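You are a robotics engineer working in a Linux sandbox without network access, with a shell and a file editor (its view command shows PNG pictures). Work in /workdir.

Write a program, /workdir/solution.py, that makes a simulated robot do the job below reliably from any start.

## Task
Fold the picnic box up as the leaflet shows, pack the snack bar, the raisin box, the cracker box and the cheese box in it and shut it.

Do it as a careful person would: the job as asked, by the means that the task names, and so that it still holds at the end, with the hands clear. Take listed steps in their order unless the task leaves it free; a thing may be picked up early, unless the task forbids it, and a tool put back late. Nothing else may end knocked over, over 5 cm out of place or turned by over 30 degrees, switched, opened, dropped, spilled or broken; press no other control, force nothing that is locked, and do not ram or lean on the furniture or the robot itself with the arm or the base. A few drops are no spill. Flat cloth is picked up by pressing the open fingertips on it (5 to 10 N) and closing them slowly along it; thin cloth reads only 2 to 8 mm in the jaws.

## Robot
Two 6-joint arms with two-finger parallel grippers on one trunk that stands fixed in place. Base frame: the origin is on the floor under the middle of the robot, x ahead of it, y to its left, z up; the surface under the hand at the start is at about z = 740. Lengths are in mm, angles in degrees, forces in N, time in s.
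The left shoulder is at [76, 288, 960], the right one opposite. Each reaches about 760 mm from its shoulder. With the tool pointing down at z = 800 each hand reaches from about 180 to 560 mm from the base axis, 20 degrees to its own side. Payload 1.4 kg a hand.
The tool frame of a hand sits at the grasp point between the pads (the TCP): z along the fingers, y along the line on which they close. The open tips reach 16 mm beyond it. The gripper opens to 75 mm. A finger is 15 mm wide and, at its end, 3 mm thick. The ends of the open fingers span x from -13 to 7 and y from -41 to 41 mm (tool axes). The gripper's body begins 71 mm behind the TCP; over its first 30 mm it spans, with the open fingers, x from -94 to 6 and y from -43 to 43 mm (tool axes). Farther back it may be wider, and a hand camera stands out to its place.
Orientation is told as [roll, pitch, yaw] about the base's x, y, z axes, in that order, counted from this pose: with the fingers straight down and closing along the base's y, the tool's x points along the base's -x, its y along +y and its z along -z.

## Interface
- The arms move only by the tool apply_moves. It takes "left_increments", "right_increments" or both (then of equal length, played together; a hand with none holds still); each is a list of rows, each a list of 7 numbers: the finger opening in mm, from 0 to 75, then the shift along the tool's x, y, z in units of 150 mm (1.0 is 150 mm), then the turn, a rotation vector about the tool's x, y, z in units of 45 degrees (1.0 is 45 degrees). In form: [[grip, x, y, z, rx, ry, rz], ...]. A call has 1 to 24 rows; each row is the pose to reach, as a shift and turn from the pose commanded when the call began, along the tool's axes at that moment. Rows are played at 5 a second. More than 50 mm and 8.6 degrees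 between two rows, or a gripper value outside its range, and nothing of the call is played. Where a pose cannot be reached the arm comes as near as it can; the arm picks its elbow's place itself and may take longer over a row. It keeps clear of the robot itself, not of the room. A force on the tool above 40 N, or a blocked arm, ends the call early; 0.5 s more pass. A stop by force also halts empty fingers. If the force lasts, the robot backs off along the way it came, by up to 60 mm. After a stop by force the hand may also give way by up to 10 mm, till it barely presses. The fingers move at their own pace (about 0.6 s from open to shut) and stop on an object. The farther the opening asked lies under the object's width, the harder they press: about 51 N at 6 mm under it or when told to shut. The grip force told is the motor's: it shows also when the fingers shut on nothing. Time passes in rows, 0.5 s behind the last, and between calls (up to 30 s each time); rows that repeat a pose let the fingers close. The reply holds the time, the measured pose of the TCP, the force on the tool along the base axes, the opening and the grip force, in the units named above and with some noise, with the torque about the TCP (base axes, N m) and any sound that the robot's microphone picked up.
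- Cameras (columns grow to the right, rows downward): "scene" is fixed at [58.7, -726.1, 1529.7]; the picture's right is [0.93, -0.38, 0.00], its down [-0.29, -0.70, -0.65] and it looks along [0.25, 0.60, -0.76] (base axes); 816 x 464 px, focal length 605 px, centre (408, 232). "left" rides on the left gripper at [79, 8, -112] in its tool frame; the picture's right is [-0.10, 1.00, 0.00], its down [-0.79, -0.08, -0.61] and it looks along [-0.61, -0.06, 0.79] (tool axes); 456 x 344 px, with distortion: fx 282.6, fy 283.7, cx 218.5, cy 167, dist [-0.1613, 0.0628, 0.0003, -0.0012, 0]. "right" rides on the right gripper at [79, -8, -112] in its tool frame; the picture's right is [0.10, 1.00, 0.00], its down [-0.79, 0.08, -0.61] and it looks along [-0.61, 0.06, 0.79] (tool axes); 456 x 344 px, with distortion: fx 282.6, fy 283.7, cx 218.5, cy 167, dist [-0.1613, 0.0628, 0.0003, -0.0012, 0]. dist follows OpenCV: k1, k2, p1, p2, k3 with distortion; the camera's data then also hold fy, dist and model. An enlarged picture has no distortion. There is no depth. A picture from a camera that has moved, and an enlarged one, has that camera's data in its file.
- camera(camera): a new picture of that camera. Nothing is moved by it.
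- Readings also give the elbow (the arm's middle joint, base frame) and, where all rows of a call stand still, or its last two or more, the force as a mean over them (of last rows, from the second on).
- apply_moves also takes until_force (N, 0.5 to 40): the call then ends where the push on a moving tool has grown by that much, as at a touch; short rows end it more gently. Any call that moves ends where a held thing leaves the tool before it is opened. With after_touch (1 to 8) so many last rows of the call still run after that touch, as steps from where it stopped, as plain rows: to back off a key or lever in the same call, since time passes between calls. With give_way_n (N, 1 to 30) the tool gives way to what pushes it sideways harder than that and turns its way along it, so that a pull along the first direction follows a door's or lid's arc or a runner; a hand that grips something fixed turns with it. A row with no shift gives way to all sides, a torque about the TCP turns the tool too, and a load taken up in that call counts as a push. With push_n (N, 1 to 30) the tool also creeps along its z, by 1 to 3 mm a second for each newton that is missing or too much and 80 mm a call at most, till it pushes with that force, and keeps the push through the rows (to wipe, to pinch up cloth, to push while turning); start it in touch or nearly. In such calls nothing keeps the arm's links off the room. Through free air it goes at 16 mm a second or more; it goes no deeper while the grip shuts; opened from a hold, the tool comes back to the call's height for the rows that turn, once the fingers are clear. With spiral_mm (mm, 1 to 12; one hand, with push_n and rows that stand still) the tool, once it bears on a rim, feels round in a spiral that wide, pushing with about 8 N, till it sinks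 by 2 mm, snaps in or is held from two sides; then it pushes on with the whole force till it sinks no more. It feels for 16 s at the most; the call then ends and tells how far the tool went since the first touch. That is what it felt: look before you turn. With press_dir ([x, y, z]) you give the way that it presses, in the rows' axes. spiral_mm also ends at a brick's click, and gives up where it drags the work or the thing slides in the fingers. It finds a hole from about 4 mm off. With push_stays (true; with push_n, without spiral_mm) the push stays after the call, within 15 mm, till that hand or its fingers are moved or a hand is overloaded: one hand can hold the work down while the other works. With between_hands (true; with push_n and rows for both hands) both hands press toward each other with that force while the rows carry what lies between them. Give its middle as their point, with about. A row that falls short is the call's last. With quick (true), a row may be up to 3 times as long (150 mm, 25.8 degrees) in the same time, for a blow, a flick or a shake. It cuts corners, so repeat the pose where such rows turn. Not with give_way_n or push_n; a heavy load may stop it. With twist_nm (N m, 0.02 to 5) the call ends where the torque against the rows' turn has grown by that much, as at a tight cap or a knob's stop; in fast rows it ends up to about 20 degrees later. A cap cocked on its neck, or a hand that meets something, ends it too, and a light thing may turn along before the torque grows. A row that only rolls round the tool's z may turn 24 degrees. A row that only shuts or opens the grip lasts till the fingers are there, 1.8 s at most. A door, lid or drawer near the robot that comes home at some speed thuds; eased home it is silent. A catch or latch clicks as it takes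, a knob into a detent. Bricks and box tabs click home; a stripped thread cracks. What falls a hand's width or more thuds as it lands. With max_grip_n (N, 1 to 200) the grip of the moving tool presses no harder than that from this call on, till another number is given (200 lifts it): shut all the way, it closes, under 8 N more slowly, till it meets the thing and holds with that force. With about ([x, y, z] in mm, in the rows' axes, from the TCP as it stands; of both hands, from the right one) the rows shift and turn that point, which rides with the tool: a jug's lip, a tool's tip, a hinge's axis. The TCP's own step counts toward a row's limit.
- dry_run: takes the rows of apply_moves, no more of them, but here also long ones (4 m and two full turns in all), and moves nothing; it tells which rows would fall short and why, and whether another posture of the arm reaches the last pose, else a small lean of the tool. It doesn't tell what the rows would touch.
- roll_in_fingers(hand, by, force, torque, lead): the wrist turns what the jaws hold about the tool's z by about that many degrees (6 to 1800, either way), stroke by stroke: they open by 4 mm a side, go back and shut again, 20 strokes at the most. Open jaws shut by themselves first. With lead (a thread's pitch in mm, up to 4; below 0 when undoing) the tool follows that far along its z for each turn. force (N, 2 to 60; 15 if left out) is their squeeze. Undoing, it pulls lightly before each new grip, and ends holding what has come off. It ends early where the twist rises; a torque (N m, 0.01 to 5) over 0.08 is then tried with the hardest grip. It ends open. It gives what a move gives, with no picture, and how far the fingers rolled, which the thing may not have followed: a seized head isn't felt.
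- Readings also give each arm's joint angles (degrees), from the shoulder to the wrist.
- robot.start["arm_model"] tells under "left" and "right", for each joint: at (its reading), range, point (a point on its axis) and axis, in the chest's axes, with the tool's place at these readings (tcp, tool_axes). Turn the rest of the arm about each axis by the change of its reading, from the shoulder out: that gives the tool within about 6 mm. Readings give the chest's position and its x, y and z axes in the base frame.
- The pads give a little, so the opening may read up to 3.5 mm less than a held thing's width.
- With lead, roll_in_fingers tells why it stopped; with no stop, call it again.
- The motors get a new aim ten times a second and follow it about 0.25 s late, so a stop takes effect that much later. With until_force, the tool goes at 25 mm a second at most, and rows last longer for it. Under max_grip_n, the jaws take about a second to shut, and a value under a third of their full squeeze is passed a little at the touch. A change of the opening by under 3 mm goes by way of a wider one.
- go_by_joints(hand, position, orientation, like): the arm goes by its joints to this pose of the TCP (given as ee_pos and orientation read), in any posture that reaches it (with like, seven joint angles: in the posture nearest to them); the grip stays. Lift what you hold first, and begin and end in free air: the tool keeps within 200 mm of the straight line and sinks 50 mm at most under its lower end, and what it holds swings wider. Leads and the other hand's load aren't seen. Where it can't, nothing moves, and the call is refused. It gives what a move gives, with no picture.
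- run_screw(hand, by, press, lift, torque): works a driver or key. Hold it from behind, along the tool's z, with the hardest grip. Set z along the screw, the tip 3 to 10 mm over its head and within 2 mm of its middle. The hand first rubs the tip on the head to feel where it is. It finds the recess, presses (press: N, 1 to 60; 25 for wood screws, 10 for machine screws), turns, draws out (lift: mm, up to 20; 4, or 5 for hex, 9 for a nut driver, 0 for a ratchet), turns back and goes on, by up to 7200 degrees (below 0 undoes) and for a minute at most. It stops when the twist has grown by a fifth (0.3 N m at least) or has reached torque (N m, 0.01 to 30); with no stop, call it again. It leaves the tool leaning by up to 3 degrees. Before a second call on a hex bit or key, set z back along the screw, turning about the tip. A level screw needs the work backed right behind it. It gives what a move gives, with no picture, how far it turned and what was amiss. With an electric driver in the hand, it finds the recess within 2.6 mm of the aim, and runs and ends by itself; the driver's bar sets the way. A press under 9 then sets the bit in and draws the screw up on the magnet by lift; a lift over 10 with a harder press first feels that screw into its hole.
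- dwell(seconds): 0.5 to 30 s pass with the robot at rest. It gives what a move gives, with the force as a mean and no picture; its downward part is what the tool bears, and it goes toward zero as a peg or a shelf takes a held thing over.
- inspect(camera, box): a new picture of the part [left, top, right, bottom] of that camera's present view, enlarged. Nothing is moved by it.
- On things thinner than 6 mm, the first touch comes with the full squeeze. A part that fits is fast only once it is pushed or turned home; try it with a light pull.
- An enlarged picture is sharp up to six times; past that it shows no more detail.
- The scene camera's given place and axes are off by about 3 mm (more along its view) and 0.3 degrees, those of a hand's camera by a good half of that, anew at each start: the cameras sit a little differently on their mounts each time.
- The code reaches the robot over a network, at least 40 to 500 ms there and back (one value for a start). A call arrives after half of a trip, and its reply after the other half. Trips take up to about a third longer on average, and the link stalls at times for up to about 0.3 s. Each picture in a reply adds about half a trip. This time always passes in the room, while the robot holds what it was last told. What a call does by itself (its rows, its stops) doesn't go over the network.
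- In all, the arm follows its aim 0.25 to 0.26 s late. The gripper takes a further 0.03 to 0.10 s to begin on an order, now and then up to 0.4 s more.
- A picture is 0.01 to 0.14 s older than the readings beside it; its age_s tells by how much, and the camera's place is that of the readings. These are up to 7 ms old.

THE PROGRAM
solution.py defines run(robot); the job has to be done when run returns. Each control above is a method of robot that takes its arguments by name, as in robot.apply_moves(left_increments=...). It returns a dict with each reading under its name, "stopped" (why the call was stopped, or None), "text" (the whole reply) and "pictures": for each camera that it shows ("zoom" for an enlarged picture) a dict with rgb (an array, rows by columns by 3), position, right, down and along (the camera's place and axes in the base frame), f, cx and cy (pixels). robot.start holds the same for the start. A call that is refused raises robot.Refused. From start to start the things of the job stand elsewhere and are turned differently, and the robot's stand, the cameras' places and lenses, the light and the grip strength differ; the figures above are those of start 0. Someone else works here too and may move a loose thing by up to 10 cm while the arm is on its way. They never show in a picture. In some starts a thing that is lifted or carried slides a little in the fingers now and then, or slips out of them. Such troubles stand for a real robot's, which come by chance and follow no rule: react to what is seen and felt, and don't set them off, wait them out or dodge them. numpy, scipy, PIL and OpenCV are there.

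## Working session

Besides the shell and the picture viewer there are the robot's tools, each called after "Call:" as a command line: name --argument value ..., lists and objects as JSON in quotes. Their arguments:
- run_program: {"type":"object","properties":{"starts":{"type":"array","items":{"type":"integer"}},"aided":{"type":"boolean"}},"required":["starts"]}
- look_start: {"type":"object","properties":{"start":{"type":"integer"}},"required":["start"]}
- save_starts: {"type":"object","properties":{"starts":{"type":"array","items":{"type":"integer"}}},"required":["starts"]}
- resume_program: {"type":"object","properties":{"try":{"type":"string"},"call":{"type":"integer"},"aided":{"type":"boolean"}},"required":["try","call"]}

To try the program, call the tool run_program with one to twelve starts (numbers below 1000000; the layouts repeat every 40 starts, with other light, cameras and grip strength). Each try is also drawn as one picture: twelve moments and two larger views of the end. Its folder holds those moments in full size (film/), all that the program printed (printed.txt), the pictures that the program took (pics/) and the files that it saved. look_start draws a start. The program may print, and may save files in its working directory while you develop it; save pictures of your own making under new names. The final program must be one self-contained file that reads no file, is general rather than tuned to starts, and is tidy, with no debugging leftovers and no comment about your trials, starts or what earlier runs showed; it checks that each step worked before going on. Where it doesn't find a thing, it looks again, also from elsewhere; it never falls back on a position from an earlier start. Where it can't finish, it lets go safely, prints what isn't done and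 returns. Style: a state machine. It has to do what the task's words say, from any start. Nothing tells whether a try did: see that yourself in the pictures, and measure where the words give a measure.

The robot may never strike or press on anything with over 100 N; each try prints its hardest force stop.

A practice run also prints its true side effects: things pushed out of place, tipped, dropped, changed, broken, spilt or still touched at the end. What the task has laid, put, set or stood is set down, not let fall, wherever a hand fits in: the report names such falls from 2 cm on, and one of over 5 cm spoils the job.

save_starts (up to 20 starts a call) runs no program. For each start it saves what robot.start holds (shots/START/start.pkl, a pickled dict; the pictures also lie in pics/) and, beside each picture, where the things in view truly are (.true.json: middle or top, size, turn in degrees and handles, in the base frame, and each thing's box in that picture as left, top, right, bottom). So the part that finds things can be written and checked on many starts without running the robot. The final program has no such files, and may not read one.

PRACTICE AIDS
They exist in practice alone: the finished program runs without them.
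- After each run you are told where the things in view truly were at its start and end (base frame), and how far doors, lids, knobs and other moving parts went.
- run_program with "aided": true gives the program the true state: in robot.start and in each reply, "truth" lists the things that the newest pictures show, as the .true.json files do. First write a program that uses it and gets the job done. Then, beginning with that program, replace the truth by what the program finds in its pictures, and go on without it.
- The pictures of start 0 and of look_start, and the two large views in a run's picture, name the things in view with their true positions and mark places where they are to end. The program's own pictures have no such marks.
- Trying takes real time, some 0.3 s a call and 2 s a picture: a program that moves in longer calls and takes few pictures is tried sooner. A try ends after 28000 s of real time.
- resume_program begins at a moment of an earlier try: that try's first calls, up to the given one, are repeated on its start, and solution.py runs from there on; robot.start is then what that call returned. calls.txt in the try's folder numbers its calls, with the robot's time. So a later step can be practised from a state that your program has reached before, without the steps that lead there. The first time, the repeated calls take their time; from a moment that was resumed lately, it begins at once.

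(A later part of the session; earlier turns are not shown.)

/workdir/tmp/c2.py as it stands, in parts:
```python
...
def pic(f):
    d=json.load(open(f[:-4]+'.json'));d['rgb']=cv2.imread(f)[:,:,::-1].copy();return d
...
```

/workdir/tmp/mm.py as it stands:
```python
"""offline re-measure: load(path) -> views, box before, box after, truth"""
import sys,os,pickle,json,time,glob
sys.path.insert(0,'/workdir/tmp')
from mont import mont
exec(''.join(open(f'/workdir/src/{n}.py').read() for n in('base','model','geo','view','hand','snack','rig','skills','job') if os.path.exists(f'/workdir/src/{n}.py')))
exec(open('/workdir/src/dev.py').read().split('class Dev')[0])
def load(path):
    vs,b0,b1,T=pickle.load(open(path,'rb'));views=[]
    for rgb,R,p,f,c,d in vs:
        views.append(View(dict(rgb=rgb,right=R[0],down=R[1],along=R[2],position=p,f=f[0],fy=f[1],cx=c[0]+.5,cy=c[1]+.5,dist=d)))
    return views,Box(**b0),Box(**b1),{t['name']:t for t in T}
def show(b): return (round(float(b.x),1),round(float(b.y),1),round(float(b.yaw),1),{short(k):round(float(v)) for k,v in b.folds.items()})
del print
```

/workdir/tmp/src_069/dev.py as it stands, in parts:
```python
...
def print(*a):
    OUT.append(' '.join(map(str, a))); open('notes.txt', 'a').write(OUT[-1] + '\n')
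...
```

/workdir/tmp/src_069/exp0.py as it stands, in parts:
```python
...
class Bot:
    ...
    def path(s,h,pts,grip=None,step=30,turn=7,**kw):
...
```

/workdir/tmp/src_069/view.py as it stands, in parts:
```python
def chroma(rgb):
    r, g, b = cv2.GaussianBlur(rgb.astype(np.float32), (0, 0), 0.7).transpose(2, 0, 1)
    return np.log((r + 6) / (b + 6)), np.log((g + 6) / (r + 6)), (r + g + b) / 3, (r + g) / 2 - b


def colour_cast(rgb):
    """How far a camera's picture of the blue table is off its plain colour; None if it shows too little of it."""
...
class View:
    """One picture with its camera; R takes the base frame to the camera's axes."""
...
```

```bash
cd /workdir; cat src/hand.py src/rig.py src/dev.py
```

```text
def read_pose(reading, name):
    turn = Rot.from_euler("xyz", reading[name + "_orientation"], degrees=True).as_matrix()
    return np.array(reading[name + "_ee_pos"], float), turn @ DOWN


def find_tip(view, px):
    """The apex of a dark fingertip near this pixel, or None."""
    x, y = np.round(px).astype(int)
    patch = cv2.resize(view.light[y - 16:y + 20, x - 18:x + 18], None, fx=4, fy=4)
    finger, ground = np.percentile(patch[100:], 10), np.percentile(patch[:60], 25)
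    if ground < 1.5 * finger + 5:
        return None
    labels = cv2.connectedComponents((patch < (finger + ground) / 2).astype(np.uint8))[1]
    mask = labels == np.bincount(labels[-1], minlength=2)[1:].argmax() + 1
    top = np.argmax(mask.sum(1) >= 12)
    if not 4 <= top < 100 or mask[top + 12].sum() > 48:
        return None
    return vec(x - 18, y - 16) + (vec(np.nonzero(mask[top:top + 10])[1].mean(), top) - 1.5) / 4


class Hand:
    """One arm with its gripper and camera, and what is known of the errors of its readings.

    The errors are: offsets of the six joints, a shift of the base, the sag of three joints, and the camera's seat."""

    SPREAD = vec(0.7, 0.7, 0.7, 3, 3, 3, 15, 5, 4, 0.4, 0.5, 0.5, 1.5, 1.5, 1.5, 0.25, 0.25, 0.25)
    STIFFNESS = vec(220, 280, 180, 25, 17, 7)

    def __init__(self, start, name):
        self.name, self.side = name, 1 if name == "left" else -1
        self.arm = Arm(start, name)
        self.errors = np.zeros(len(self.SPREAD))
        self.aim = read_pose(start, name)
        self.q = self.arm.solve(*self.aim)[0]
        self.grip, self.goal, self.load = start[name + "_opening"], None, np.zeros((0, 4))
        view = View(start["pictures"][name])
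        self.eye, self.eye_axes = (view.p - self.aim[0]) @ self.aim[1], view.R @ self.aim[1]
        self.cast = colour_cast(view.rgb)

    def true_pose(self, p, R, q, errors=None):
        """Where the tool truly is when it reads p and R, at the joint angles q."""
        e = self.errors if errors is None else errors
        p0, R0, points, dirs = self.arm.chain(q)
        masses = np.array([(points[1] + points[2]) / 2, (points[2] + points[3]) / 2, points[4], p0 + R0 @ vec(-43, 0, -130)])
        share = vec(1.4, 1.0, 0.45, 0.9) * (np.arange(6)[:, None] < vec(2, 3, 4, 6))
        lever = share @ masses - share.sum(1)[:, None] * points
        torque = 0.0098 * (lever[:, 0] * dirs[:, 1] - lever[:, 1] * dirs[:, 0])
        dq = e[:6] + vec(0, 0, 0, 0.2, 0.15, 0.2) * np.tanh(torque / 0.05)
        dq[1:4] += (e[9:12] + vec(0.2, 1.2, 0.3)) * torque[1:4] / vec(8, 5, 1.5)
        p1, R1 = self.arm.chain(q + dq)[:2]
        return p + p1 - p0 + e[6:9], R1 @ R0.T @ R

    def command(self, p, R, q):
        """The pose to ask for so that the tool truly comes to p and R, its joint angles, and by how much they miss."""
        pc, Rc = p, R
        for _ in range(3):
            q, miss = self.arm.solve(pc, Rc, q)
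            pt, Rt = self.true_pose(pc, Rc, q)
            pc, Rc = pc + p - pt, R @ Rt.T @ Rc
        return pc, Rot.from_matrix(Rc).as_matrix(), q, miss

    def pose(self):
        """The true pose that the hand is told to keep."""
        return self.goal or Pose(*self.true_pose(*self.aim, self.q), self.grip)

    def increments(self, rows):
        """The robot's rows for these rows of (joint angles, opening), whose last becomes the hand's aim."""
        (p0, R0), self.goal, out = self.aim, None, []
        for self.q, self.grip in rows:
            self.aim = p, R = self.arm.chain(self.q)[:2]
            out.append(np.r_[np.clip(self.grip, 0, 75), (p - p0) @ R0 / 150, np.degrees(logm(R0.T @ R)) / 45].tolist())
        return out

    def strain(self, q, force):
        """By how much the joints must be told to go on for the fingertips to push with this force."""
        p, R, points, dirs = self.arm.chain(q)
        return np.degrees(np.cross(dirs, p + 16 * R[:, 2] - points) @ force / 1000 / self.STIFFNESS)

    def balls(self, q=None, grip=None):
        q = self.q if q is None else q
        balls = arm_balls(self.arm, q + self.errors[:6], self.name, self.grip if grip is None else grip, self.load)
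        return balls + np.r_[self.errors[6:9] - 3 * EZ, 0]

    def reading_of(self, view):
        R = view.R.T @ self.eye_axes
        p = view.p - R @ self.eye
        return p, R, self.arm.solve(p, R, self.q)[0]

    def tip_pixels(self, view, errors):
        """Where the tips of the open fingers are to be seen."""
        tips = np.array([(4.7, -39.85, 16), (4.7, 39.85, 16)])
        return view.project(tips, self.eye_axes @ expm(np.radians(errors[15:18])), self.eye + errors[12:15])[0]

    def tips_in(self, views):
        """Where the tips of the open fingers are seen, or None."""
        found = [[find_tip(view, px) for px in self.tip_pixels(view, 0 * self.errors)] for view in views]
        found = [pair for pair in found if all(px is not None for px in pair)]
        return np.median(found, 0) if len(found) > 1 else None

    def camera(self, reading, errors=None):
        """The true axes and place of the hand's camera at this reading."""
        e = self.errors if errors is None else errors
        p, R = self.true_pose(*reading, e)
        return self.eye_axes @ expm(np.radians(e[15:18])) @ R.T, p + R @ (self.eye + e[12:15])


def calibrate(sightings, hands, box):
    """Find both arms' errors and the box's pose from where the cameras saw themselves to be.

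    A sighting is (hand or None for the scene camera, reading, view, shift and turn, weight).
    Gives the box, the scene camera's shift and turn, and the disagreement left in each sighting."""
    n = len(Hand.SPREAD)
    spread = np.r_[Hand.SPREAD, Hand.SPREAD, 4, 4, 4, 0.3, 0.3, 0.3, 30, 30, 10]
    jitter = np.diag(vec(0.6, 0.6, 0.6, 0.2, 0.2, 0.2) ** 2)
    views = [[s[2] for s in sightings if s[0] is hand] for hand in hands]
    tips = [hand.tips_in(seen) for hand, seen in zip(hands, views)]
    roots = [np.linalg.cholesky(np.linalg.inv(np.linalg.inv(s[4]) + jitter)).T for s in sightings]

    def errors(x):
        turn, centre, out = rot(EZ, x[-1]), box.at(0, 0, 0), []
        for (hand, reading, view, moved, _), root in zip(sightings, roots):
            if hand is None:
                R, p = view.R @ expm(np.radians(x[2 * n + 3:2 * n + 6])).T, view.p + x[2 * n:2 * n + 3]
            else:
                R, p = hand.camera(reading, x[hands.index(hand) * n:][:n])
            R, p = R @ turn, centre + turn.T @ (p - centre - vec(x[-3], x[-2], 0))
            model = np.r_[p + 150 * R[2] - view.p - 150 * view.R[2], np.degrees(cv2.Rodrigues(R.T @ view.R)[0].ravel())]
            out.append(root @ (model - moved))
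        for i, hand in enumerate(hands):
            if tips[i] is not None:
                out.append((hand.tip_pixels(views[i][0], x[i * n:][:n]) - tips[i]).ravel() / 0.7)
        return np.concatenate(out)

    x = np.zeros(len(spread))
    for soft in (50, 8, 3):
        x = settle(errors, x, spread, soft, 2)[0]
    for i, hand in enumerate(hands):
        hand.errors = x[i * n:][:n]
    return Box(box.x + x[-3], box.y + x[-2], box.yaw + x[-1]), x[2 * n:2 * n + 6], np.abs(errors(x)[:6 * len(sightings)]).reshape(-1, 6).max(1)


class Rig:
    """Moves the two hands and takes pictures, in true poses, and knows what is in the way."""

    MARGINS = vec(18, 14, 45, 60, 14, 10)

    def __init__(self, robot):
        self.robot, self.reading = robot, robot.start
        self.hands = [Hand(robot.start, name) for name in HANDS]
        self.scene_error = np.zeros(6)
        self.box, self.snacks = None, {}
        self.worker, self.clicks = self.hands[0], 0

    def note(self, *words, **more): pass

    def other(self, hand):
        return self.hands[hand is self.hands[0]]

    def play(self, rows, **options):
        """Play rows of (joint angles, opening) for each hand. Card that slips from between the fingers is no reason to stop."""
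        for _ in range(40):
            count = max(len(r) for r in rows.values())
            size = int(np.ceil(count / np.ceil(count / 24)))
            rows = {hand: r + r[-1:] * (count - len(r)) for hand, r in rows.items()}
            increments = {hand.name + "_increments": hand.increments(r[:size]) for hand, r in rows.items()}
            try:
                self.reading = self.robot.apply_moves(**increments, **options)
            except self.robot.Refused as refusal:
                self.reading = {**self.reading, "heard": None, "stopped": "refused (%s)" % refusal}
            self.clicks += str(self.reading.get("heard")).count("click")
            stopped = self.reading["stopped"] or ""
            if stopped or any("out of reach" in key for key in self.reading):
                still = {hand: (hand.q, hand.goal) for hand in self.hands if stopped and hand not in rows}
                for hand in [*rows, *still]:
                    self.take_reading(hand)
                row = re.search(r"row (\d+).*left the tool", stopped)
                require(row and not any(len(hand.load) for hand in rows), "a move was cut short, " + (stopped or "out of reach"))
                for hand, (q, goal) in still.items():
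                    self.play({hand: self.joint_rows(hand, [(hand.q, hand.grip), (q, hand.grip)])})
                    hand.goal = goal
                row = min(int(row[1]), size) - 1
                rows = {hand: self.joint_rows(hand, [(hand.q, r[row][1]), r[row]]) + r[row + 1:] for hand, r in rows.items()}
            elif size == count:
                return
            else:
                rows = {hand: r[size:] for hand, r in rows.items()}
        raise Trouble("a move does not come to its end")

    def take_reading(self, hand):
        hand.q = hand.arm.solve(*read_pose(self.reading, hand.name), hand.q)[0]
        hand.aim, hand.goal = hand.arm.chain(hand.q)[:2], None

    def joint_rows(self, hand, stops, step=44, turn=8.2):
        """Rows that lead by straight lines of the joints through these (joint angles, opening)."""
        rows = []
        for (q0, g0), (q1, g1) in zip(stops, stops[1:]):
            poses = [hand.arm.chain(q0 + (q1 - q0) * k)[:2] for k in np.linspace(0, 1, 5)]
            need = max(max(np.linalg.norm(b[0] - a[0]) / step, np.degrees(np.linalg.norm(logm(a[1].T @ b[1]))) / turn)
                       for a, b in zip(poses, poses[1:]))
            n = max(1, int(np.ceil(4 * need)))
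            rows += [(q0 + (q1 - q0) * k / n, g0 + (g1 - g0) * k / n) for k in range(1, n + 1)]
        return rows

    def move(self, paths, step=20.0, turn=6.0, **options):
        """Lead each hand by straight lines through its poses, all in step."""
        stops = {hand: [(hand.q, hand.grip)] for hand in paths}
        legs = [list(zip([hand.pose()] + path, path)) for hand, path in paths.items()]
        for pairs in zip(*legs):
            need = max(max(np.linalg.norm(b.p - a.p) / step, np.degrees(np.linalg.norm(logm(a.R.T @ b.R))) / turn,
                           np.linalg.norm((b.push - a.push) * vec(1, 1, 0.4)) / 2.5) for a, b in pairs)
            n = max(1, int(np.ceil(need - 0.01)))
            for hand, (a, b) in zip(paths, pairs):
                for k in np.arange(1, n + 1) / n:
                    q = hand.command(a.p + (b.p - a.p) * k, a.R @ expm(logm(a.R.T @ b.R) * k), stops[hand][-1][0])[2]
                    stops[hand].append((q + hand.strain(q, a.push + (b.push - a.push) * k), a.grip + (b.grip - a.grip) * k))
        self.play({hand: self.joint_rows(hand, s) for hand, s in stops.items()}, **options)
        for hand, path in paths.items():
            hand.goal = path[-1]

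    def felt_pose(self, hand):
        """The true pose of the hand by its last reading."""
        return Pose(*hand.true_pose(*read_pose(self.reading, hand.name), hand.q), self.opening(hand))

    def felt_tip(self, hand):
        return tip_of(self.felt_pose(hand))

    def opening(self, hand):
        return self.reading[hand.name + "_opening"]

    def holds(self, hand):
        """Whether something keeps the fingers from closing as far as they are told to."""
        return self.opening(hand) > hand.grip + 0.7

    def force(self, hand):
        return np.array(self.reading[hand.name + "_wrist_force"])

    def lag(self, hand):
        """How far the hand is from where it is told to be."""
        return read_pose(self.reading, hand.name)[0] - hand.aim[0]

    def true_up(self, hand):
        """In free air: make up for what the hand has fallen short of its command."""
        if np.linalg.norm(self.lag(hand)) > 3.5:
            goal = hand.q, hand.grip
            self.take_reading(hand)
            self.play({hand: self.joint_rows(hand, [(hand.q, hand.grip), goal])})

    def set_grip(self, hand, grip, **options):
        self.play({hand: [(hand.q, grip)] * 2}, **options)

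    def wait(self, seconds):
        self.reading = self.robot.dwell(seconds=seconds)

    def room(self, hand, q, grip, others=None):
        """The arm's distances from table, box, stand, other arm and snacks, and how far its elbow is from straight."""
        balls = hand.balls(q, grip)
        out = np.r_[np.full(5, 500.0), q[2] - hand.arm.lo[2]]
        out[0] = (balls[:, 2] - balls[:, 3]).min() - TABLE
        out[2] = stand_gap(balls[4:])
        out[3] = gap(balls, self.other(hand).balls() if others is None else others)
        if self.box is not None:
            out[1] = card_gaps(balls[6:], self.box).min()
        if self.snacks:
            out[4] = gap(balls, np.vstack([snack.balls() for snack in self.snacks.values()]))
        return out

    def reach(self, hand, pose, miss=1.5):
        """Joint angles for a pose, or None if the arm can't take it."""
        q, off = hand.command(pose.p, pose.R, hand.arm.q0)[2:]
        return q if off <= miss else None

    def plan(self, hand, pose):
        """Rows that take the hand through free air to a pose, or None."""
        here, start = hand.pose(), (hand.q, hand.grip)
        goal = (hand.command(pose.p, pose.R, hand.arm.q0)[2], pose.grip)
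        others = self.other(hand).balls()
        least = np.minimum(self.MARGINS, np.minimum(self.room(hand, *start, others), self.room(hand, *goal, others)) - 2)

        def aside(a, shift):
            return hand.command(a.p + shift, a.R, hand.arm.q0)[2], a.grip

        def free(a, b):
            n = int(np.abs(b[0] - a[0]).max() / 2.5) + 2
            shares = sorted(np.arange(1, n + 1) / n, key=lambda k: abs(k - 0.5))
            return all((self.room(hand, a[0] + (b[0] - a[0]) * k, a[1] + (b[1] - a[1]) * k, others) >= least).all() for k in shares)

        shifts = [vec(x, hand.side * y, z) for x, y, z in ((0, 0, 45), (0, 45, 45), (0, 0, 100), (-50, 60, 80), (0, 130, 90), (-60, 0, 170), (0, 200, 160))]
        leave = [start] + [s for s in (aside(here, d) for d in shifts + [-70 * here.R[:, 2]]) if free(start, s)]
        enter = [goal] + [s for s in (aside(pose, d) for d in shifts + [-70 * pose.R[:, 2]]) if free(s, goal)]
        home = (hand.command(*self.rest_pose(hand)[:2], hand.arm.q0)[2], pose.grip)
        ways = [[start, a] + via + [b, goal] for a in leave for b in enter for via in ([], [home])]
        for way in sorted(ways, key=lambda w: sum(np.abs(b[0] - a[0]).max() for a, b in zip(w, w[1:]))):
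            if all(free(a, b) for a, b in zip(way[1:-2], way[2:-1])):
                return self.joint_rows(hand, way[:1] + [b for a, b in zip(way, way[1:]) if b is not a])
        return None

    def rest_pose(self, hand, grip=None):
        return Pose(vec(310, hand.side * 460, 900), axes(-EZ, vec(-1, hand.side * 0.3, 0)), hand.grip if grip is None else grip)

    def travel(self, goals, **options):
        """Take hands through free air to their poses: together if they keep clear of each other, else in turn."""
        plans = {hand: self.plan(hand, pose) for hand, pose in goals.items()}
        if len(plans) == 2:
            (a, rows_a), (b, rows_b) = plans.items()
            if not (rows_a and rows_b) or any(
                    gap(a.balls(*rows_a[min(i, len(rows_a) - 1)]), b.balls(*rows_b[min(i, len(rows_b) - 1)])) < self.MARGINS[3]
                    for i in range(max(len(rows_a), len(rows_b)))):
                for hand in sorted(goals, key=lambda h: -gap(h.balls(self.reach(h, goals[h], 50)), self.other(h).balls())):
                    self.travel({hand: goals[hand]}, **options)
                return
        require(all(plans.values()), "there is no free way for the %s hand" % next(iter(plans)).name)
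        self.play(plans, **options)

    def look(self, hand, true=True):
        """A picture of a hand's camera, or of the scene camera for None."""
        name = hand.name if hand else "scene"
        picture = self.robot.camera(camera=name)["pictures"][name]
        if hand is None:
            view = View(picture)
            if true:
                view.R, view.p = view.R @ expm(np.radians(self.scene_error[3:])).T, view.p + self.scene_error[:3]
            return view
        hand.cast = hand.cast or colour_cast(picture["rgb"])
        view = View(picture, hand.cast)
        if true:
            view.R, view.p = hand.camera(hand.reading_of(view))
        return view


# ---------------- development harness
import pickle, base64, zlib, time, sys
TN = {'front wall': 'front', 'back wall': 'back', 'lid': 'lid', 'tuck flap': 'tuck', 'lid flap': 'tuck'}
for s_ in HANDS:
    TN.update({s_ + ' outer wall': s_ + ' outer', s_ + ' wall top': s_ + ' top', s_ + ' inner wall': s_ + ' inner', s_ + ' front ear': s_ + ' front ear', s_ + ' back ear': s_ + ' back ear', s_ + ' lid wing': s_ + ' wing'})
def short(n): return ''.join(w[0] for w in n.split()).upper() if ' ' in n else n[:2]
OUT = []
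def print(*a):
    OUT.append(' '.join(map(str, a))); open('notes.txt', 'a').write(OUT[-1] + '\n')
class Counted:
    def __init__(s, robot, n): s.robot, s.n, s.start, s.Refused, s.log, s.truth = robot, n, robot.start, robot.Refused, [], robot.start.get('truth', []); s.known = {}
    def __getattr__(s, name):
        def call(**kw):
            r = getattr(s.robot, name)(**kw); s.n += 1; s.truth = r.get('truth', s.truth); s.known.update({t['name']: t for t in s.truth})
            s.log.append((s.n, name, {k: v for k, v in r.items() if k not in ('pictures', 'arm_model')}, [h.q.copy() for h in s.job.hands]))
            odd = [str(v)[:90] for k, v in r.items() if v and (k == 'stopped' or 'out of reach' in k or 'sound' in k or 'heard' in k)]
            if odd: print('   !', s.n, *odd)
            return r
        return call
def overlay(v, B, k=1):
    im = cv2.resize(v.rgb[:, :, ::-1], None, fx=k, fy=k, interpolation=cv2.INTER_CUBIC).copy(); Rs, ts = B.frames()
    for i, n in enumerate(NAMES):
        o = PANELS[n][3]; P = np.vstack([np.linspace(a, b, 8) for a, b in zip(o, np.roll(o, -1, 0))]); px, ok = v.project(np.c_[P, np.full(len(P), 1.5)] @ Rs[i].T + ts[i])
        q = np.round(((px + .5) * k - .5) * 16).astype(np.int32)
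        for j in range(len(q) - 1):
            if ok[j] and ok[j + 1]: cv2.line(im, tuple(map(int, q[j])), tuple(map(int, q[j + 1])), (0, 0, 255), 1, cv2.LINE_AA, 4)
    return im
class Dev(Job):
    def note(self, *words, views=(), box=None, found=None):
        R = self.robot; T = {t['name']: t for t in R.truth}; out = [R.n, *[round(float(w), 1) if isinstance(w, (float, np.floating)) else w.round(1).tolist() if isinstance(w, np.ndarray) else w for w in words]]
        if found is not None:
            for n, s in found.items():
                t = R.known.get(n); out.append(n[:4] + (' NONE' if s is None else ' %d %d' % (s.x, s.y) + ('L' if s.size[2] != SNACKS[n][2] else '') + (' (%.0f %.0f %.0f%s)' % (s.x - t['centre'][0], s.y - t['centre'][1], (s.yaw - t['yaw'] + 90) % 180 - 90, ' tilt' * (t['tilt'] > 3)) if t else '')))
            if found: pickle.dump(([(v.rgb, v.R, v.p, v.f, v.centre, v.dist) for v in views], vars(self.box), vars(self.box), list(R.known.values())), open('s%03d.pkl' % R.n, 'wb'))
        elif box is not None:
            out = out[:3] + ['est', round(box.x, 1), round(box.y, 1), round(box.yaw, 1), {short(k): round(float(a)) for k, a in box.folds.items() if k in words[2]}, 'mis', round(float(misfit(views, box)), 3)]
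            for i, v in enumerate(views): cv2.imwrite('z%03d%s.png' % (R.n, 'abcd'[i]), overlay(v, box))
            pickle.dump(([(v.rgb, v.R, v.p, v.f, v.centre, v.dist) for v in views], vars(self.box), vars(box), R.truth), open('m%03d.pkl' % R.n, 'wb'))
        elif self.box is not None:
            h = self.worker; p, Rm = h.true_pose(*read_pose(self.reading, h.name), h.q); g = h.pose()
            out += ['tip', self.box.local(p + Rm @ vec(-1.5, 0, 16)).round().astype(int).tolist(), 'd', ((p + 16 * Rm[:, 2] - g.p - 16 * g.R[:, 2]) @ rot(EZ, self.box.yaw)).round().astype(int).tolist(), 'a', int(np.degrees(np.linalg.norm(logm(Rm.T @ g.R)))), 'F', [int(x) for x in self.reading[h.name + '_wrist_force']], 'H', int(self.reading[self.other(h).name + '_wrist_force'][2])]
        if 'picnic box' in T:
            b = T['picnic box']; out += ['|', int(b['centre'][0]), int(b['centre'][1]), int(b['yaw'] + 90), *(['tilt', b['tilt']] if b['tilt'] else [])]
            out += [' '.join('%s%d' % (short(TN.get(n[11:], n)), round(t['now'])) for n, t in T.items() if 'now' in t and abs(t['now']) > 1.9)]
        print(*out)
    def tab(self, hand, *w):
        T = {t['name'][11:]: t.get('now') for t in self.robot.truth}; o, t, i = (T.get(hand.name + n, 0) for n in (' outer wall', ' wall top', ' inner wall'))
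        p = vec(108.2, 1.5) + 63.1 * vec(cos(o), sin(o)) + 6.9 * vec(cos(o + t), sin(o + t)) + 63.8 * vec(cos(o + t + i), sin(o + t + i))
        print(self.robot.n, 'tab', *w, o, t, i, p.round(1), 'open', self.reading[hand.name + '_opening'], self.reading[hand.name + '_finger_force'], [int(x) for x in self.reading[hand.name + '_wrist_force']])
    def zoom(self, w=110, at=(0, 0, 40)):
        px = View(self.scene_picture).project(self.box.at(*at)[None])[0][0]
        r = self.robot.inspect(camera='scene', box=[int(max(0, px[0] - w)), int(max(0, px[1] - w * .57)), int(min(816, px[0] + w)), int(min(464, px[1] + w * .57))])
        cv2.imwrite('z%03ds.png' % self.robot.n, r['pictures']['zoom']['rgb'][:, :, ::-1])
    def tipshot(self, hand):
        r = self.robot.inspect(camera=hand.name, box=[150, 75, 302, 189])
        cv2.imwrite('z%03dt.png' % self.robot.n, r['pictures']['zoom']['rgb'][:, :, ::-1])
def pack(o):
    if isinstance(o, dict): return {k: pack(v) for k, v in o.items()}
    if isinstance(o, list): return [pack(v) for v in o]
    if isinstance(o, Pose): return ('POSE', tuple(o))
    if type(o).__name__ in ('Hand', 'Arm', 'Box', 'Snack'): return ('OBJ', type(o).__name__, pack(vars(o)))
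    return o
def unpack(o):
    if isinstance(o, dict): return {k: unpack(v) for k, v in o.items()}
    if isinstance(o, list): return [unpack(v) for v in o]
    if isinstance(o, tuple) and len(o) == 2 and isinstance(o[0], str) and o[0] == 'POSE': return Pose(*o[1])
    if isinstance(o, tuple) and len(o) == 3 and isinstance(o[0], str) and o[0] == 'OBJ':
        x = object.__new__(globals()[o[1]]); vars(x).update(unpack(o[2])); return x
    return o
def snap(job, state):
    d = {k: v for k, v in vars(job).items() if k not in ('robot', 'carried')}; d['worker'] = job.hands.index(job.worker); d['reading'] = {k: v for k, v in job.reading.items() if k not in ('pictures', 'truth', 'text')}
    d['rim'] = job.rim and (job.hands.index(job.rim.hand), *job.rim[1:])
    open('snap_%s_%d.txt' % (state, job.robot.n), 'w').write(base64.b64encode(zlib.compress(pickle.dumps((job.robot.n, state, pack(d))))).decode())
    print('==', state, job.robot.n, 't', job.reading.get('time_s'))
def watched(state):
    def f(self, *a):
        snap(self, state)
        return 'done' if state == LAST else getattr(Job, state)(self, *a)
    return f
for s_ in [*STATES, 'recover']: setattr(Dev, s_, watched(s_))
def run(robot):
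    if SNAP:
        n, state, d = pickle.loads(zlib.decompress(base64.b64decode(SNAP))); job = object.__new__(Dev); vars(job).update(unpack(d))
        job.robot = Counted(robot, n); job.worker = job.hands[job.worker]; state = FIRST or state
        job.rim = d.get('rim') and Rim(job.hands[d['rim'][0]], *d['rim'][1:]); job.box = job.box.folded({})
        for x in job.snacks.values(): vars(x).setdefault('parked', True); vars(x).setdefault('packed', False)
    else:
        job = Dev(Counted(robot, 0)); state = 'survey'; job.scene_picture = dict(robot.start['pictures']['scene'], rgb=np.zeros((464, 816, 3), np.uint8))
    job.robot.job = job
    try:
        if state == 'exp': state = job.exp()
        job.run(state)
    finally:
        job.note('end')
        sys.stdout.write('\n'.join([x for x in OUT[:-TAIL] if x.startswith('Trying')] + OUT[-TAIL:]) + '\n')
        pickle.dump(job.robot.log, open('log.pkl', 'wb'))
```

```bash
cd /workdir; cat tmp/c2.py; ls runs/069_start40 runs/069_start40/pics | head -40; head -30 runs/069_start40/notes.txt
```

```text
exec(open('/workdir/tmp/mm.py').read())
def pic(f):
    d=json.load(open(f[:-4]+'.json'));d['rgb']=cv2.imread(f)[:,:,::-1].copy();return d
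def calviews(run):
    fs=sorted(glob.glob(f'/workdir/runs/{run}/pics/0[0-2]*.png'));fs=[f for f in fs if 2<=int(os.path.basename(f)[:3])<=27]
    return fs
if __name__=='__main__':
    run=sys.argv[1];fs=calviews(run);sc=View(pic(fs[0]));B=fit_box([sc],search_box([sc],Box(360,0,0),200,42)[0])[0];print(show(B));ims=[];lab=[]
    for f in fs[2:]:
        v=View(pic(f));r=place_camera(v,B,vec(15,15,15,5,5,5));print(os.path.basename(f),None if r is None else r[0].round(1))
        ims.append(overlay(v,B));lab.append(os.path.basename(f)[:5])
    mont(ims,4,'/workdir/tmp/m1.png',.7,lab)
runs/069_start40:
calls.txt
film
film.png
log.pkl
notes.txt
pics
printed.txt
snap_recover_123.txt
snap_recover_155.txt
snap_recover_27.txt
snap_recover_59.txt
snap_recover_91.txt
snap_survey_0.txt
snap_survey_128.txt
snap_survey_160.txt
snap_survey_32.txt
snap_survey_64.txt
snap_survey_96.txt
solution.py

runs/069_start40/pics:
000_left.json
000_left.png
000_right.json
000_right.png
000_scene.json
000_scene.png
002_scene.json
002_scene.png
003_scene.json
003_scene.png
006_left.json
006_left.png
007_right.json
007_right.png
011_left.json
011_left.png
012_right.json
012_right.png
== survey 0 t 0.0
27 trouble tip [68, 142, 100] d [-1, 0, -1] a 0 F [2, -1, 0] H 1 | 345 -52 2 
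Trying to find the blank: the blank is not seen well enough.
== recover 27 t 28.7
== survey 32 t 38.6
59 trouble tip [69, 141, 99] d [0, -1, -1] a 0 F [1, 0, -1] H 0 | 345 -52 2 
Trying to find the blank: the blank is not seen well enough.
== recover 59 t 64.9
== survey 64 t 74.7
91 trouble tip [68, 142, 100] d [-1, 0, -1] a 0 F [1, 0, 0] H -1 | 345 -52 2 
Trying to find the blank: the blank is not seen well enough.
== recover 91 t 100.6
== survey 96 t 110.5
123 trouble tip [68, 141, 100] d [-1, -1, -1] a 0 F [1, -1, -1] H 0 | 345 -52 2 
Trying to find the blank: the blank is not seen well enough.
== recover 123 t 136.4
== survey 128 t 146.1
155 trouble tip [68, 142, 99] d [0, 0, -1] a 0 F [2, -2, 0] H 0 | 345 -52 2 
Trying to find the blank: the blank is not seen well enough.
== recover 155 t 172.4
== survey 160 t 182.3
187 trouble tip [68, 142, 100] d [-1, 0, -1] a 0 F [2, -1, 0] H 0 | 345 -52 2 
Trying to find the blank: the blank is not seen well enough.
Not done: find the blank; move the snacks out of the way; fold up the back wall; fold up the front wall; fold in the left ears; fold in the right ears; roll over the right side wall; roll over the left side wall; pack the snacks; fold in the lid's right wing; fold in the lid's left wing; fold the tuck flap; lower the lid; shut the lid.
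192 end tip [-14, 508, 144] d [1, -1, 0] a 0 F [-3, -2, -1] H 0 | 345 -52 2 
```

```bash
cd /workdir; cat src/snack.py; cat tmp/mm.py; cat tmp/e6.py; cat tmp/e5.py
```

```text
SNACKS = {"snack bar": (125, 34, 21), "cheese box": (46, 20, 50), "cracker box": (52, 22, 56), "raisin box": (42, 19, 56)}
UNKNOWN = 0.125


class Snack:
    """A snack as a block: its middle, its turn, its length, width and height as it lies, and the level under it."""

    def __init__(self, name, x, y, yaw, size=None, level=TABLE):
        self.name, self.x, self.y, self.yaw, self.level = name, x, y, yaw, level
        self.size = vec(*(SNACKS[name] if size is None else size))
        self.parked = self.packed = False

    def put(self, x, y, yaw, level=TABLE):
        return Snack(self.name, x, y, yaw, self.size, level)

    def points(self, local):
        return local @ rot(EZ, self.yaw).T + vec(self.x, self.y, self.level + self.size[2] / 2)

    def balls(self):
        radius = self.size.min() / 2
        grid = np.meshgrid(*[np.linspace(radius - half, half - radius, int(np.ceil(half / radius * 1.5 - 0.5))) for half in self.size / 2])
        centres = self.points(np.column_stack([g.ravel() for g in grid]))
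        return np.c_[centres, np.full(len(centres), radius + 2)]

    def width(self, turn):
        """Its width between fingers that point along this turn from its length."""
        return self.size[1 - round(turn / 90) % 2]

    def grasp(self, turn, lean, near, grip):
        """The fingers astride it, with the wrist leaning toward this turn from its length and nearer to that end by so much."""
        heading = rot(EZ, self.yaw + turn) @ EX
        R = axes(-cos(lean) * EZ - sin(lean) * heading, heading)
        pads = vec(self.x, self.y, self.level + max(15.5, self.size[2] - 22)) + near * heading
        return Pose(pads - 4 * R[:, 2], R, min(75.0, self.width(turn) + grip))

    def corners(self, grow=0.0):
        """The corners of its hull; the bar's wrapper is flat at both ends, and a carton's edges are blunt."""
        cuts = ((13, 0, 0), (0, 1, 9)) if self.name == "snack bar" else ((2, 0, 0), (0, 2, 0), (0, 0, 2))
        signs = np.array([(x, y, z) for x in (-1, 1) for y in (-1, 1) for z in (-1, 1)])
        return self.points(np.vstack([signs * (self.size / 2 - cut + grow) for cut in cuts]))


def colours(view):
    """Which pixels have the colour of each snack, which that of the bare table, and which are bright."""
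    px, seen = view.project(np.array([(x, y, TABLE) for x in range(200, 760, 16) for y in range(-600, 600, 16)]))
    px = px[seen & (sample(view.table, px) > 0)]
    warm, light = (np.median(sample(image, px)) if len(px) > 10 else plain for image, plain in ((view.warm, -0.25), (view.light, 90)))
    return {"raisin box": (view.green < -0.48) & (view.warm > 0.4) & (view.green + 0.5 * view.warm < -0.05),
            "cheese box": (view.green > 0.24) & (view.green + view.warm > 0.24),
            "cracker box": (view.warm < warm - 0.24) & (view.light > 22),
            "snack bar": (view.warm > 0.55) & (view.green > -0.38) & (view.green < 0),
            "table": (view.table > 0) & (np.abs(view.warm - warm) < 0.14) & (view.light < 1.3 * light),
            "bright": view.light > 0.75 * light}


def hull_mask(view, points, shape, origin=0.0, scale=1.0):
    mask = np.zeros(shape, np.uint8)
    px = (view.project(points)[0] - origin + 0.5) * scale - 0.5
    cv2.fillConvexPoly(mask, cv2.convexHull(np.round(np.clip(px, -2000, 3000) * 8).astype(np.int32)), 1, shift=3)
    return mask


def snack_evidence(view, name, box):
    """Which pixels have the snack's colour, and for each pixel how much speaks for its showing the snack."""
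    covered = cv2.dilate(box_mask(view, box), np.ones((9, 9), np.uint8)) > 0
    kinds = colours(view)
    own = kinds[name] & ~(covered & (name == "snack bar"))
    evidence = np.where(kinds["bright"], 0.5, UNKNOWN).astype(np.float32)
    evidence[view.card > 0] = 0.3
    evidence[(view.card > 0) & covered] = -0.6
    evidence[kinds["table"] | kinds["raisin box"] | kinds["cheese box"] | kinds["cracker box"]] = -1
    evidence[own] = 1
    return own, evidence


def match_snack(views, evidence, snack, sizes, yaws, reach, step):
    """Of these sizes and turns, and the places within reach, the snack that covers most evidence."""
    steps = np.arange(-reach, reach + 0.1, step)
    shifts = np.array([(x, y, 0) for x in steps for y in steps])
    centre, crops, found = snack.points(np.zeros((1, 3))), [], []
    for view, image in zip(views, evidence):
        middle = view.project(centre)[0][0]
        scale = np.linalg.norm(centre - view.p) / view.f[0] / max(step / 2, 0.6)
        moved = (view.project(centre + shifts)[0] - middle) * scale
        half, margin = int(0.8 * np.linalg.norm(snack.size) / max(step / 2, 0.6)), min(int(np.abs(moved).max()) + 2, 80)
        origin = middle - (half + margin) / scale
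        warp = np.c_[np.eye(2) * scale, -origin * scale]
        crops.append((cv2.warpAffine(image, warp, (2 * (half + margin) + 1,) * 2), middle - half / scale, scale, moved + margin, half))
    for size in sizes:
        for yaw in yaws:
            trial, score = Snack(snack.name, snack.x, snack.y, yaw, size, snack.level), 0
            for view, (crop, origin, scale, moved, half) in zip(views, crops):
                mask = hull_mask(view, trial.corners(), (2 * half + 1,) * 2, origin + 0.5 - 0.5 / scale, scale)
                score = score + sample(cv2.matchTemplate(crop, mask.astype(np.float32), cv2.TM_CCORR), moved[None])[0]
            found.append((score.max(), trial.put(*(centre[0] + shifts[score.argmax()])[:2], yaw, snack.level)))
    return max(found, key=lambda pair: pair[0])[1]


def snack_quality(view, own, evidence, snack):
    """How well a picture bears a snack out, from 0 to 1."""
    inside, near, around = (hull_mask(view, snack.corners(grow), own.shape) > 0 for grow in (-1.5, 4, 12))
    ring = around & ~near
    if view.project(snack.corners(-3))[1].mean() < 0.5 or inside.sum() < 30 or own[inside].mean() < (0.4 if snack.name == "snack bar" else 0.04):
        return 0.0
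    return min(1 - 2 * (evidence[inside] < 0).mean() - (evidence[inside] == UNKNOWN).mean() * 0.6, 0.3 + (evidence[ring] < 0).mean() - 3 * own[ring].mean())


def fit_snack(views, seen, snack, sizes, turn, reach):
    """The snack of one of these sizes that best fits the pictures, within this turn and reach, and how well it does."""
    shown = [i for i, view in enumerate(views) if view.project(snack.points(np.zeros((1, 3))))[1][0]]
    if not shown:
        return 0.0, snack
    showing, evidence, fits = [views[i] for i in shown], [seen[i][1] for i in shown], []
    for size in sizes:
        fit = match_snack(showing, evidence, snack, [size], snack.yaw + np.arange(-turn, turn + 1, 12.0), reach, 4)
        for fine in ((12, 6, 2), (5, 3, 1)):
            fit = match_snack(showing, evidence, fit, [size], fit.yaw + np.linspace(-fine[0], fine[0], 9), *fine[1:])
        fits.append((sum(image[hull_mask(view, fit.corners(), image.shape) > 0].sum() for view, image in zip(showing, evidence)), fit))
    snack = fits[-1][1] if fits[-1][0] > 1.12 * fits[0][0] else fits[0][1]
    return max(snack_quality(views[i], *seen[i], snack) for i in shown), snack


def find_snack(views, name, box, near=None):
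    """The snack as it best fits the pictures, or None; with near, only close to that one."""
    seen, places, found = [snack_evidence(view, name, box) for view in views], [], []
    if near:
        quality, snack = fit_snack(views, seen, near, [near.size], 12, 12)
        if quality > 0.7:
            return snack
        found.append((quality, snack))
    for view, (own, _) in zip(views, seen):
        stats, centres = cv2.connectedComponentsWithStats(cv2.morphologyEx(own.astype(np.uint8), cv2.MORPH_CLOSE, np.ones((7, 7), np.uint8)))[2:]
        for area, place in zip(stats[1:, 4], view.on_level(centres, TABLE + 0.65 * SNACKS[name][2])[1:]):
            area = area * (np.linalg.norm(place - view.p) / view.f[0]) ** 2
            if (place - view.p) @ view.R[2] > 0 and 120 < place[0] < 860 and abs(place[1]) < 680 and (1500 if name == "snack bar" else 150) < area < 12000:
                places.append((area, *place[:2]))
    if near:
        places = [place for place in places if np.hypot(place[1] - near.x, place[2] - near.y) < 150]
    length, width, height = SNACKS[name]
    sizes = [(length, width, height)] + [(height, length, width)] * (name != "snack bar")
    while places and len(found) < 7:
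        snack = Snack(name, *max(places)[1:], 0)
        places = [place for place in places if np.hypot(place[1] - snack.x, place[2] - snack.y) > 35]
        quality, snack = fit_snack(views, seen, snack, sizes, 84, 36)
        found.append((quality - 0.1 * bool(near), snack))
    quality, snack = max(found, key=lambda pair: pair[0], default=(0, None))
    return snack if quality > (0.3 if near else 0.55) else None
"""offline re-measure: load(path) -> views, box before, box after, truth"""
import sys,os,pickle,json,time,glob
sys.path.insert(0,'/workdir/tmp')
from mont import mont
exec(''.join(open(f'/workdir/src/{n}.py').read() for n in('base','model','geo','view','hand','snack','rig','skills','job') if os.path.exists(f'/workdir/src/{n}.py')))
exec(open('/workdir/src/dev.py').read().split('class Dev')[0])
def load(path):
    vs,b0,b1,T=pickle.load(open(path,'rb'));views=[]
    for rgb,R,p,f,c,d in vs:
        views.append(View(dict(rgb=rgb,right=R[0],down=R[1],along=R[2],position=p,f=f[0],fy=f[1],cx=c[0]+.5,cy=c[1]+.5,dist=d)))
    return views,Box(**b0),Box(**b1),{t['name']:t for t in T}
def show(b): return (round(float(b.x),1),round(float(b.y),1),round(float(b.yaw),1),{short(k):round(float(v)) for k,v in b.folds.items()})
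del print
exec(open('/workdir/tmp/mm.py').read())
import re
def edge_strength(view, box, name):
    """How clearly the picture shows a panel's free edges where they would be."""
    Rs, ts = box.frames()
    i = NAMES.index(name)
    own = (EDGE_PANEL == i) & (np.abs(EDGE_AT[:, 1]) > 112)
    points = np.c_[EDGE_AT[own], np.full(own.sum(), BOARD / 2)] @ Rs[i].T + ts[i]
    px, seen = view.project(points)
    along = view.project(points + np.cross(Rs[i][:, 2], EDGE_NORMAL[own] @ Rs[i][:, :2].T))[0] - px
    normal = np.c_[along[:, 1], -along[:, 0]] / (np.linalg.norm(along, axis=1)[:, None] + 1e-9)
    line = px[:, None] + normal[:, None] * np.arange(-4, 4.1)[:, None]
    seen &= depth_to_card(view.p, points, Rs, ts, i) > 0.98
    seen &= sample(np.maximum(view.card, view.table), line)[:, [0, -1]].min(1) > 0.5
    light = np.log(sample(view.light, line) + 5)
    step = (np.abs(light[:, 2:] - light[:, :-2]) * vec(.6,.85,1,1,1,.85,.6)).max(1)
    return (np.minimum(step, 0.2) - 0.08)[seen].sum()
def find_ear(view, box, name):
    sc={a:edge_strength(view, box.folded({name: a}), name) for a in range(-30, 106, 3)}
    a=max(sc,key=sc.get);return a,sc[a],max(v for k,v in sc.items() if abs(k-a)>15)
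if __name__=='__main__':
  for d in sorted(glob.glob('/workdir/runs/%s_start*'%sys.argv[1])):
    L=open(d+'/notes.txt').read().split('\n');out=[]
    log=pickle.load(open(d+'/log.pkl','rb'));known={};at={}
    for n,_,r,_ in log: known.update({t['name'][11:]:t.get('now') for t in r.get('truth',[])});at[n]=dict(known)
    on=False
    for l in L:
        if l.startswith('=='): on='ears' in l;side=l.split()[1].split('_')[0]
        if on and ' measure' in l:
            n=int(l.split()[0]);views,b0,b1,T=load(d+'/m%03d.pkl'%n)
            b=fit_box(views,b0)[0]
            for e in (' front ear',' back ear'):
                a,s,s2=find_ear(views[0],b,side+e);t=at[n].get(side+e)
                out.append('%s%d/%d(%.1f,%.1f)'%(short(side+e)[:2],a,t,s,s2))
    print(d[-2:],*out)
exec(open('/workdir/tmp/fake.py').read().split("if __name__")[0])
J=make(36);J.box=Box(412,0,0,{'back':84,'front':84,'left front ear':88});h=J.hands[0];o=J.hands[1]
o.q=J.reach(o,J.rim_pose(o,84));o.grip=0
def pose(angle,lean,clear=0,along_=43):
    R=tool_axes(J.box,1,*lean);radial,along,normal=ear_axes(J.box,1,1,84,angle)
    point=J.box.at(66.5,105,1.5)+36*radial+along_*along
    return tip_at(point-(bulge(R,normal,13 if angle>=0 else 19)+1.5+clear)*normal,R),bulge(R,normal,19)
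def rep(angle,lean,clear=0):
    p,b=pose(angle,lean,clear);q=J.reach(h,p,3)
    if q is None: return None
    c=card_gaps(h.balls(q,0),J.box);r=J.room(h,q,0)
    return dict(wing=round(c[NAMES.index('left wing')]),lid=round(min(c[NAMES.index('lid')],c[NAMES.index('back')])),fe=round(c[NAMES.index('left front ear')]),table=round((h.balls(q,0)[:33,2]-h.balls(q,0)[:33,3]).min()-740),stand=round(r[2]),arm=round(r[3]),bulge=round(b),lim=np.minimum(q-h.arm.lo,h.arm.hi-q).round().astype(int).tolist())
for a,cl,leans in ((-24,10,[(55,28,88),(55,15,130),(50,10,150),(50,0,180),(55,15,170)]),(-10,0,[(55,28,88),(55,20,130),(50,15,150)]),(0,0,[(55,28,88),(55,25,120),(52,20,140)]),(20,0,[(53,27,87),(53,27,110),(53,25,130)]),(40,0,[(52,27,85),(52,27,105),(52,27,120)]),(60,0,[(50,26,84),(50,26,100)]),(144,0,[(47,28,75)]),(156,0,[(47,28,75),(45,31,75)])):
    for l in leans: print(a,l,rep(a,l,cl))
```

```bash
cd /workdir; sed -i 's/200,42)\[0\])\[0\]/200,42))[0]/' tmp/c2.py; python3 tmp/c2.py 069_start40
```

```text
(340.3, -49.4, 1.5, {'fl': 0, 'fr': 0, 'ba': 0, 'li': 0, 'tu': 0, 'LFE': 0, 'LBE': 0, 'LW': 0, 'LO': 0, 'LT': 0, 'LI': 0, 'RFE': 0, 'RBE': 0, 'RW': 0, 'RO': 0, 'RT': 0, 'RI': 0})
006_left.png [-5.3  7.7 -1.5  1.7  0.8  1.2]
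007_right.png None
011_left.png [-4.5  8.9 -3.8  0.9  1.   1.3]
012_right.png None
016_left.png [-5.8  6.1 -0.9  1.4  0.8  1.1]
017_right.png None
021_left.png [-6.4  4.9  0.   1.3  1.6  1.3]
022_right.png None
025_left.png [-6.1  3.8  0.2  0.8  2.3  0.9]
026_right.png None
```

View /workdir/tmp/m1.png

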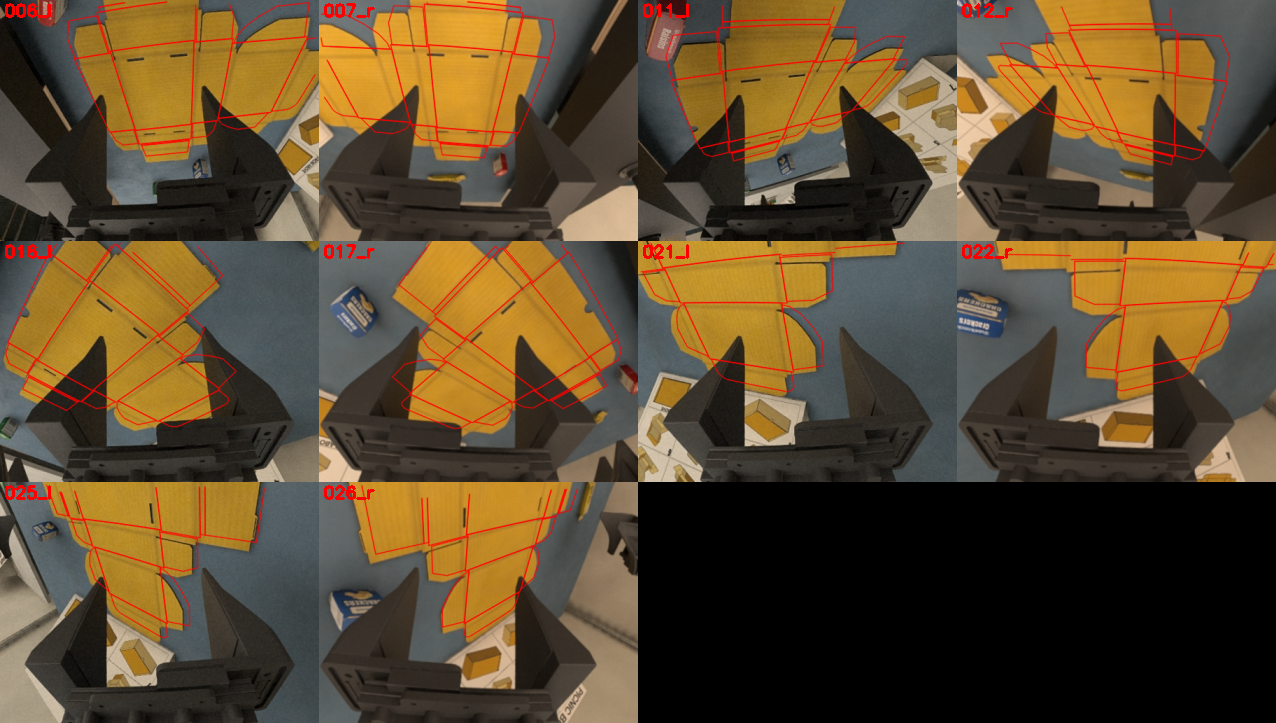

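```bash
cd /workdir; cat > tmp/cc.py <<'E'
exec(open('/workdir/tmp/c2.py').read().split("if __name__")[0])
for run in sys.argv[1:]:
    for f in sorted(glob.glob(f'/workdir/runs/{run}/pics/0[01]*.png')):
        d=pic(f);w,g,l,_=chroma(d['rgb']);v=View(d)
        c=colour_cast(d['rgb'])
        print(os.path.basename(f),c and np.round(c,2),'blue share',((g-w>0.14)&(l>40)).mean().round(2),'table',v.table.mean().round(2),'card',v.card.mean().round(2))
E
python3 tmp/cc.py 069_start40 069_start56
python3 - <<'E'
import sys;sys.argv=['x']
exec(open('/workdir/tmp/c2.py').read().split("if __name__")[0])
d=pic('/workdir/runs/069_start40/pics/022_right.png');w,g,l,_=chroma(d['rgb'])
for x,y in ((100,30),(100,150),(400,100),(250,100),(200,240)): print(d['rgb'][y,x],w[y-3:y+3,x-3:x+3].mean().round(2),g[y-3:y+3,x-3:x+3].mean().round(2))
d=pic('/workdir/runs/069_start40/pics/021_left.png');w,g,l,_=chroma(d['rgb'])
for x,y in ((350,30),(350,100),(150,60),(180,270)): print(d['rgb'][y,x],w[y-3:y+3,x-3:x+3].mean().round(2),g[y-3:y+3,x-3:x+3].mean().round(2))
E
ls shots | wc -l; ls shots | tr '\n' ' '
```

```text
000_left.png [ 0.08 -0.03] blue share 0.3 table 0.3 card 0.34
000_right.png None blue share 0.02 table 0.0 card 0.31
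000_scene.png [-0.05  0.06] blue share 0.21 table 0.21 card 0.05
002_scene.png [-0.05  0.06] blue share 0.2 table 0.19 card 0.06
003_scene.png [-0.05  0.06] blue share 0.2 table 0.19 card 0.06
006_left.png [ 0.11 -0.05] blue share 0.13 table 0.16 card 0.36
007_right.png None blue share 0.01 table 0.0 card 0.37
011_left.png [ 0.11 -0.04] blue share 0.19 table 0.21 card 0.31
012_right.png None blue share 0.02 table 0.0 card 0.34
016_left.png [ 0.1  -0.03] blue share 0.3 table 0.31 card 0.36
017_right.png None blue share 0.02 table 0.01 card 0.39
000_left.png [ 0.06 -0.02] blue share 0.35 table 0.35 card 0.32
000_right.png [ 0.06 -0.02] blue share 0.35 table 0.35 card 0.32
000_scene.png None blue share 0.02 table 0.0 card 0.05
002_scene.png None blue share 0.02 table 0.0 card 0.05
003_scene.png None blue share 0.02 table 0.0 card 0.05
006_left.png [ 0.07 -0.03] blue share 0.18 table 0.18 card 0.37
007_right.png [ 0.05 -0.02] blue share 0.16 table 0.16 card 0.36
011_left.png [ 0.08 -0.04] blue share 0.22 table 0.23 card 0.27
012_right.png [ 0.06 -0.02] blue share 0.22 table 0.22 card 0.27
016_left.png [ 0.08 -0.03] blue share 0.25 table 0.26 card 0.38
017_right.png [ 0.05 -0.02] blue share 0.27 table 0.27 card 0.38
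[200 142  37] 1.57 -0.33
[81 87 87] -0.05 0.05
[82 89 89] -0.07 0.07
[183 130  39] 1.43 -0.33
[114 100  82] 0.2 -0.08
[ 85  97 102] -0.17 0.13
[82 94 98] -0.18 0.13
[197 151  46] 1.39 -0.26
[172 122  29] 1.65 -0.34
40
0 1 10 11 12 13 14 15 16 17 18 19 2 20 21 22 23 24 25 26 27 28 29 3 30 31 32 33 34 35 36 37 38 39 4 5 6 7 8 9 
```

```bash
cd /workdir; cat > tmp/cc2.py <<'E'
exec(open('/workdir/tmp/c2.py').read().split("if __name__")[0])
def cast2(rgb):
    warm, green, light, _ = chroma(rgb)
    blue = np.where(light > 35, green - warm, -9)
    blue = np.abs(blue - np.percentile(blue, 94) + 0.05) < 0.1
    return np.median(warm[blue]) + 0.25, np.median(green[blue]) - 0.15, blue.mean(), np.median(light[blue])
fs=sorted(glob.glob('/workdir/shots/*/pics/*.png'))+sorted(glob.glob('/workdir/runs/069*/pics/000*.png'))
rows=[]
for f in fs:
    rgb=cv2.imread(f)[:,:,::-1];a=colour_cast(rgb) or (9,9);b=cast2(rgb);rows.append((*a,*b))
    if abs(a[0]-b[0])>0.04 or b[2]<0.12: print(f[9:],np.round(a,2),np.round(b,2))
rows=np.array(rows);print(len(rows));print(np.percentile(rows[:,2:],[0,2,10,50,90,98,100],axis=0).round(2))
E
python3 tmp/cc2.py
```

```text
shots/10/pics/000_scene.png [0.03 0.04] [-0.19  0.12  0.16 87.38]
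runs/069_start40/pics/000_right.png [9 9] [ 2.1000e-01 -1.0000e-01  3.3000e-01  1.0165e+02]
runs/069_start56/pics/000_scene.png [9 9] [ 1.9000e-01 -1.0000e-01  1.1000e-01  1.0002e+02]
156
[[-1.9000e-01 -1.0000e-01  1.1000e-01  6.1850e+01]
 [-1.4000e-01 -7.0000e-02  1.6000e-01  6.8370e+01]
 [-7.0000e-02 -5.0000e-02  2.2000e-01  7.5750e+01]
 [ 2.0000e-02  0.0000e+00  3.0000e-01  9.1690e+01]
 [ 1.0000e-01  4.0000e-02  4.1000e-01  1.1099e+02]
 [ 1.5000e-01  8.0000e-02  5.0000e-01  1.2668e+02]
 [ 2.1000e-01  1.2000e-01  5.2000e-01  1.3400e+02]]
```

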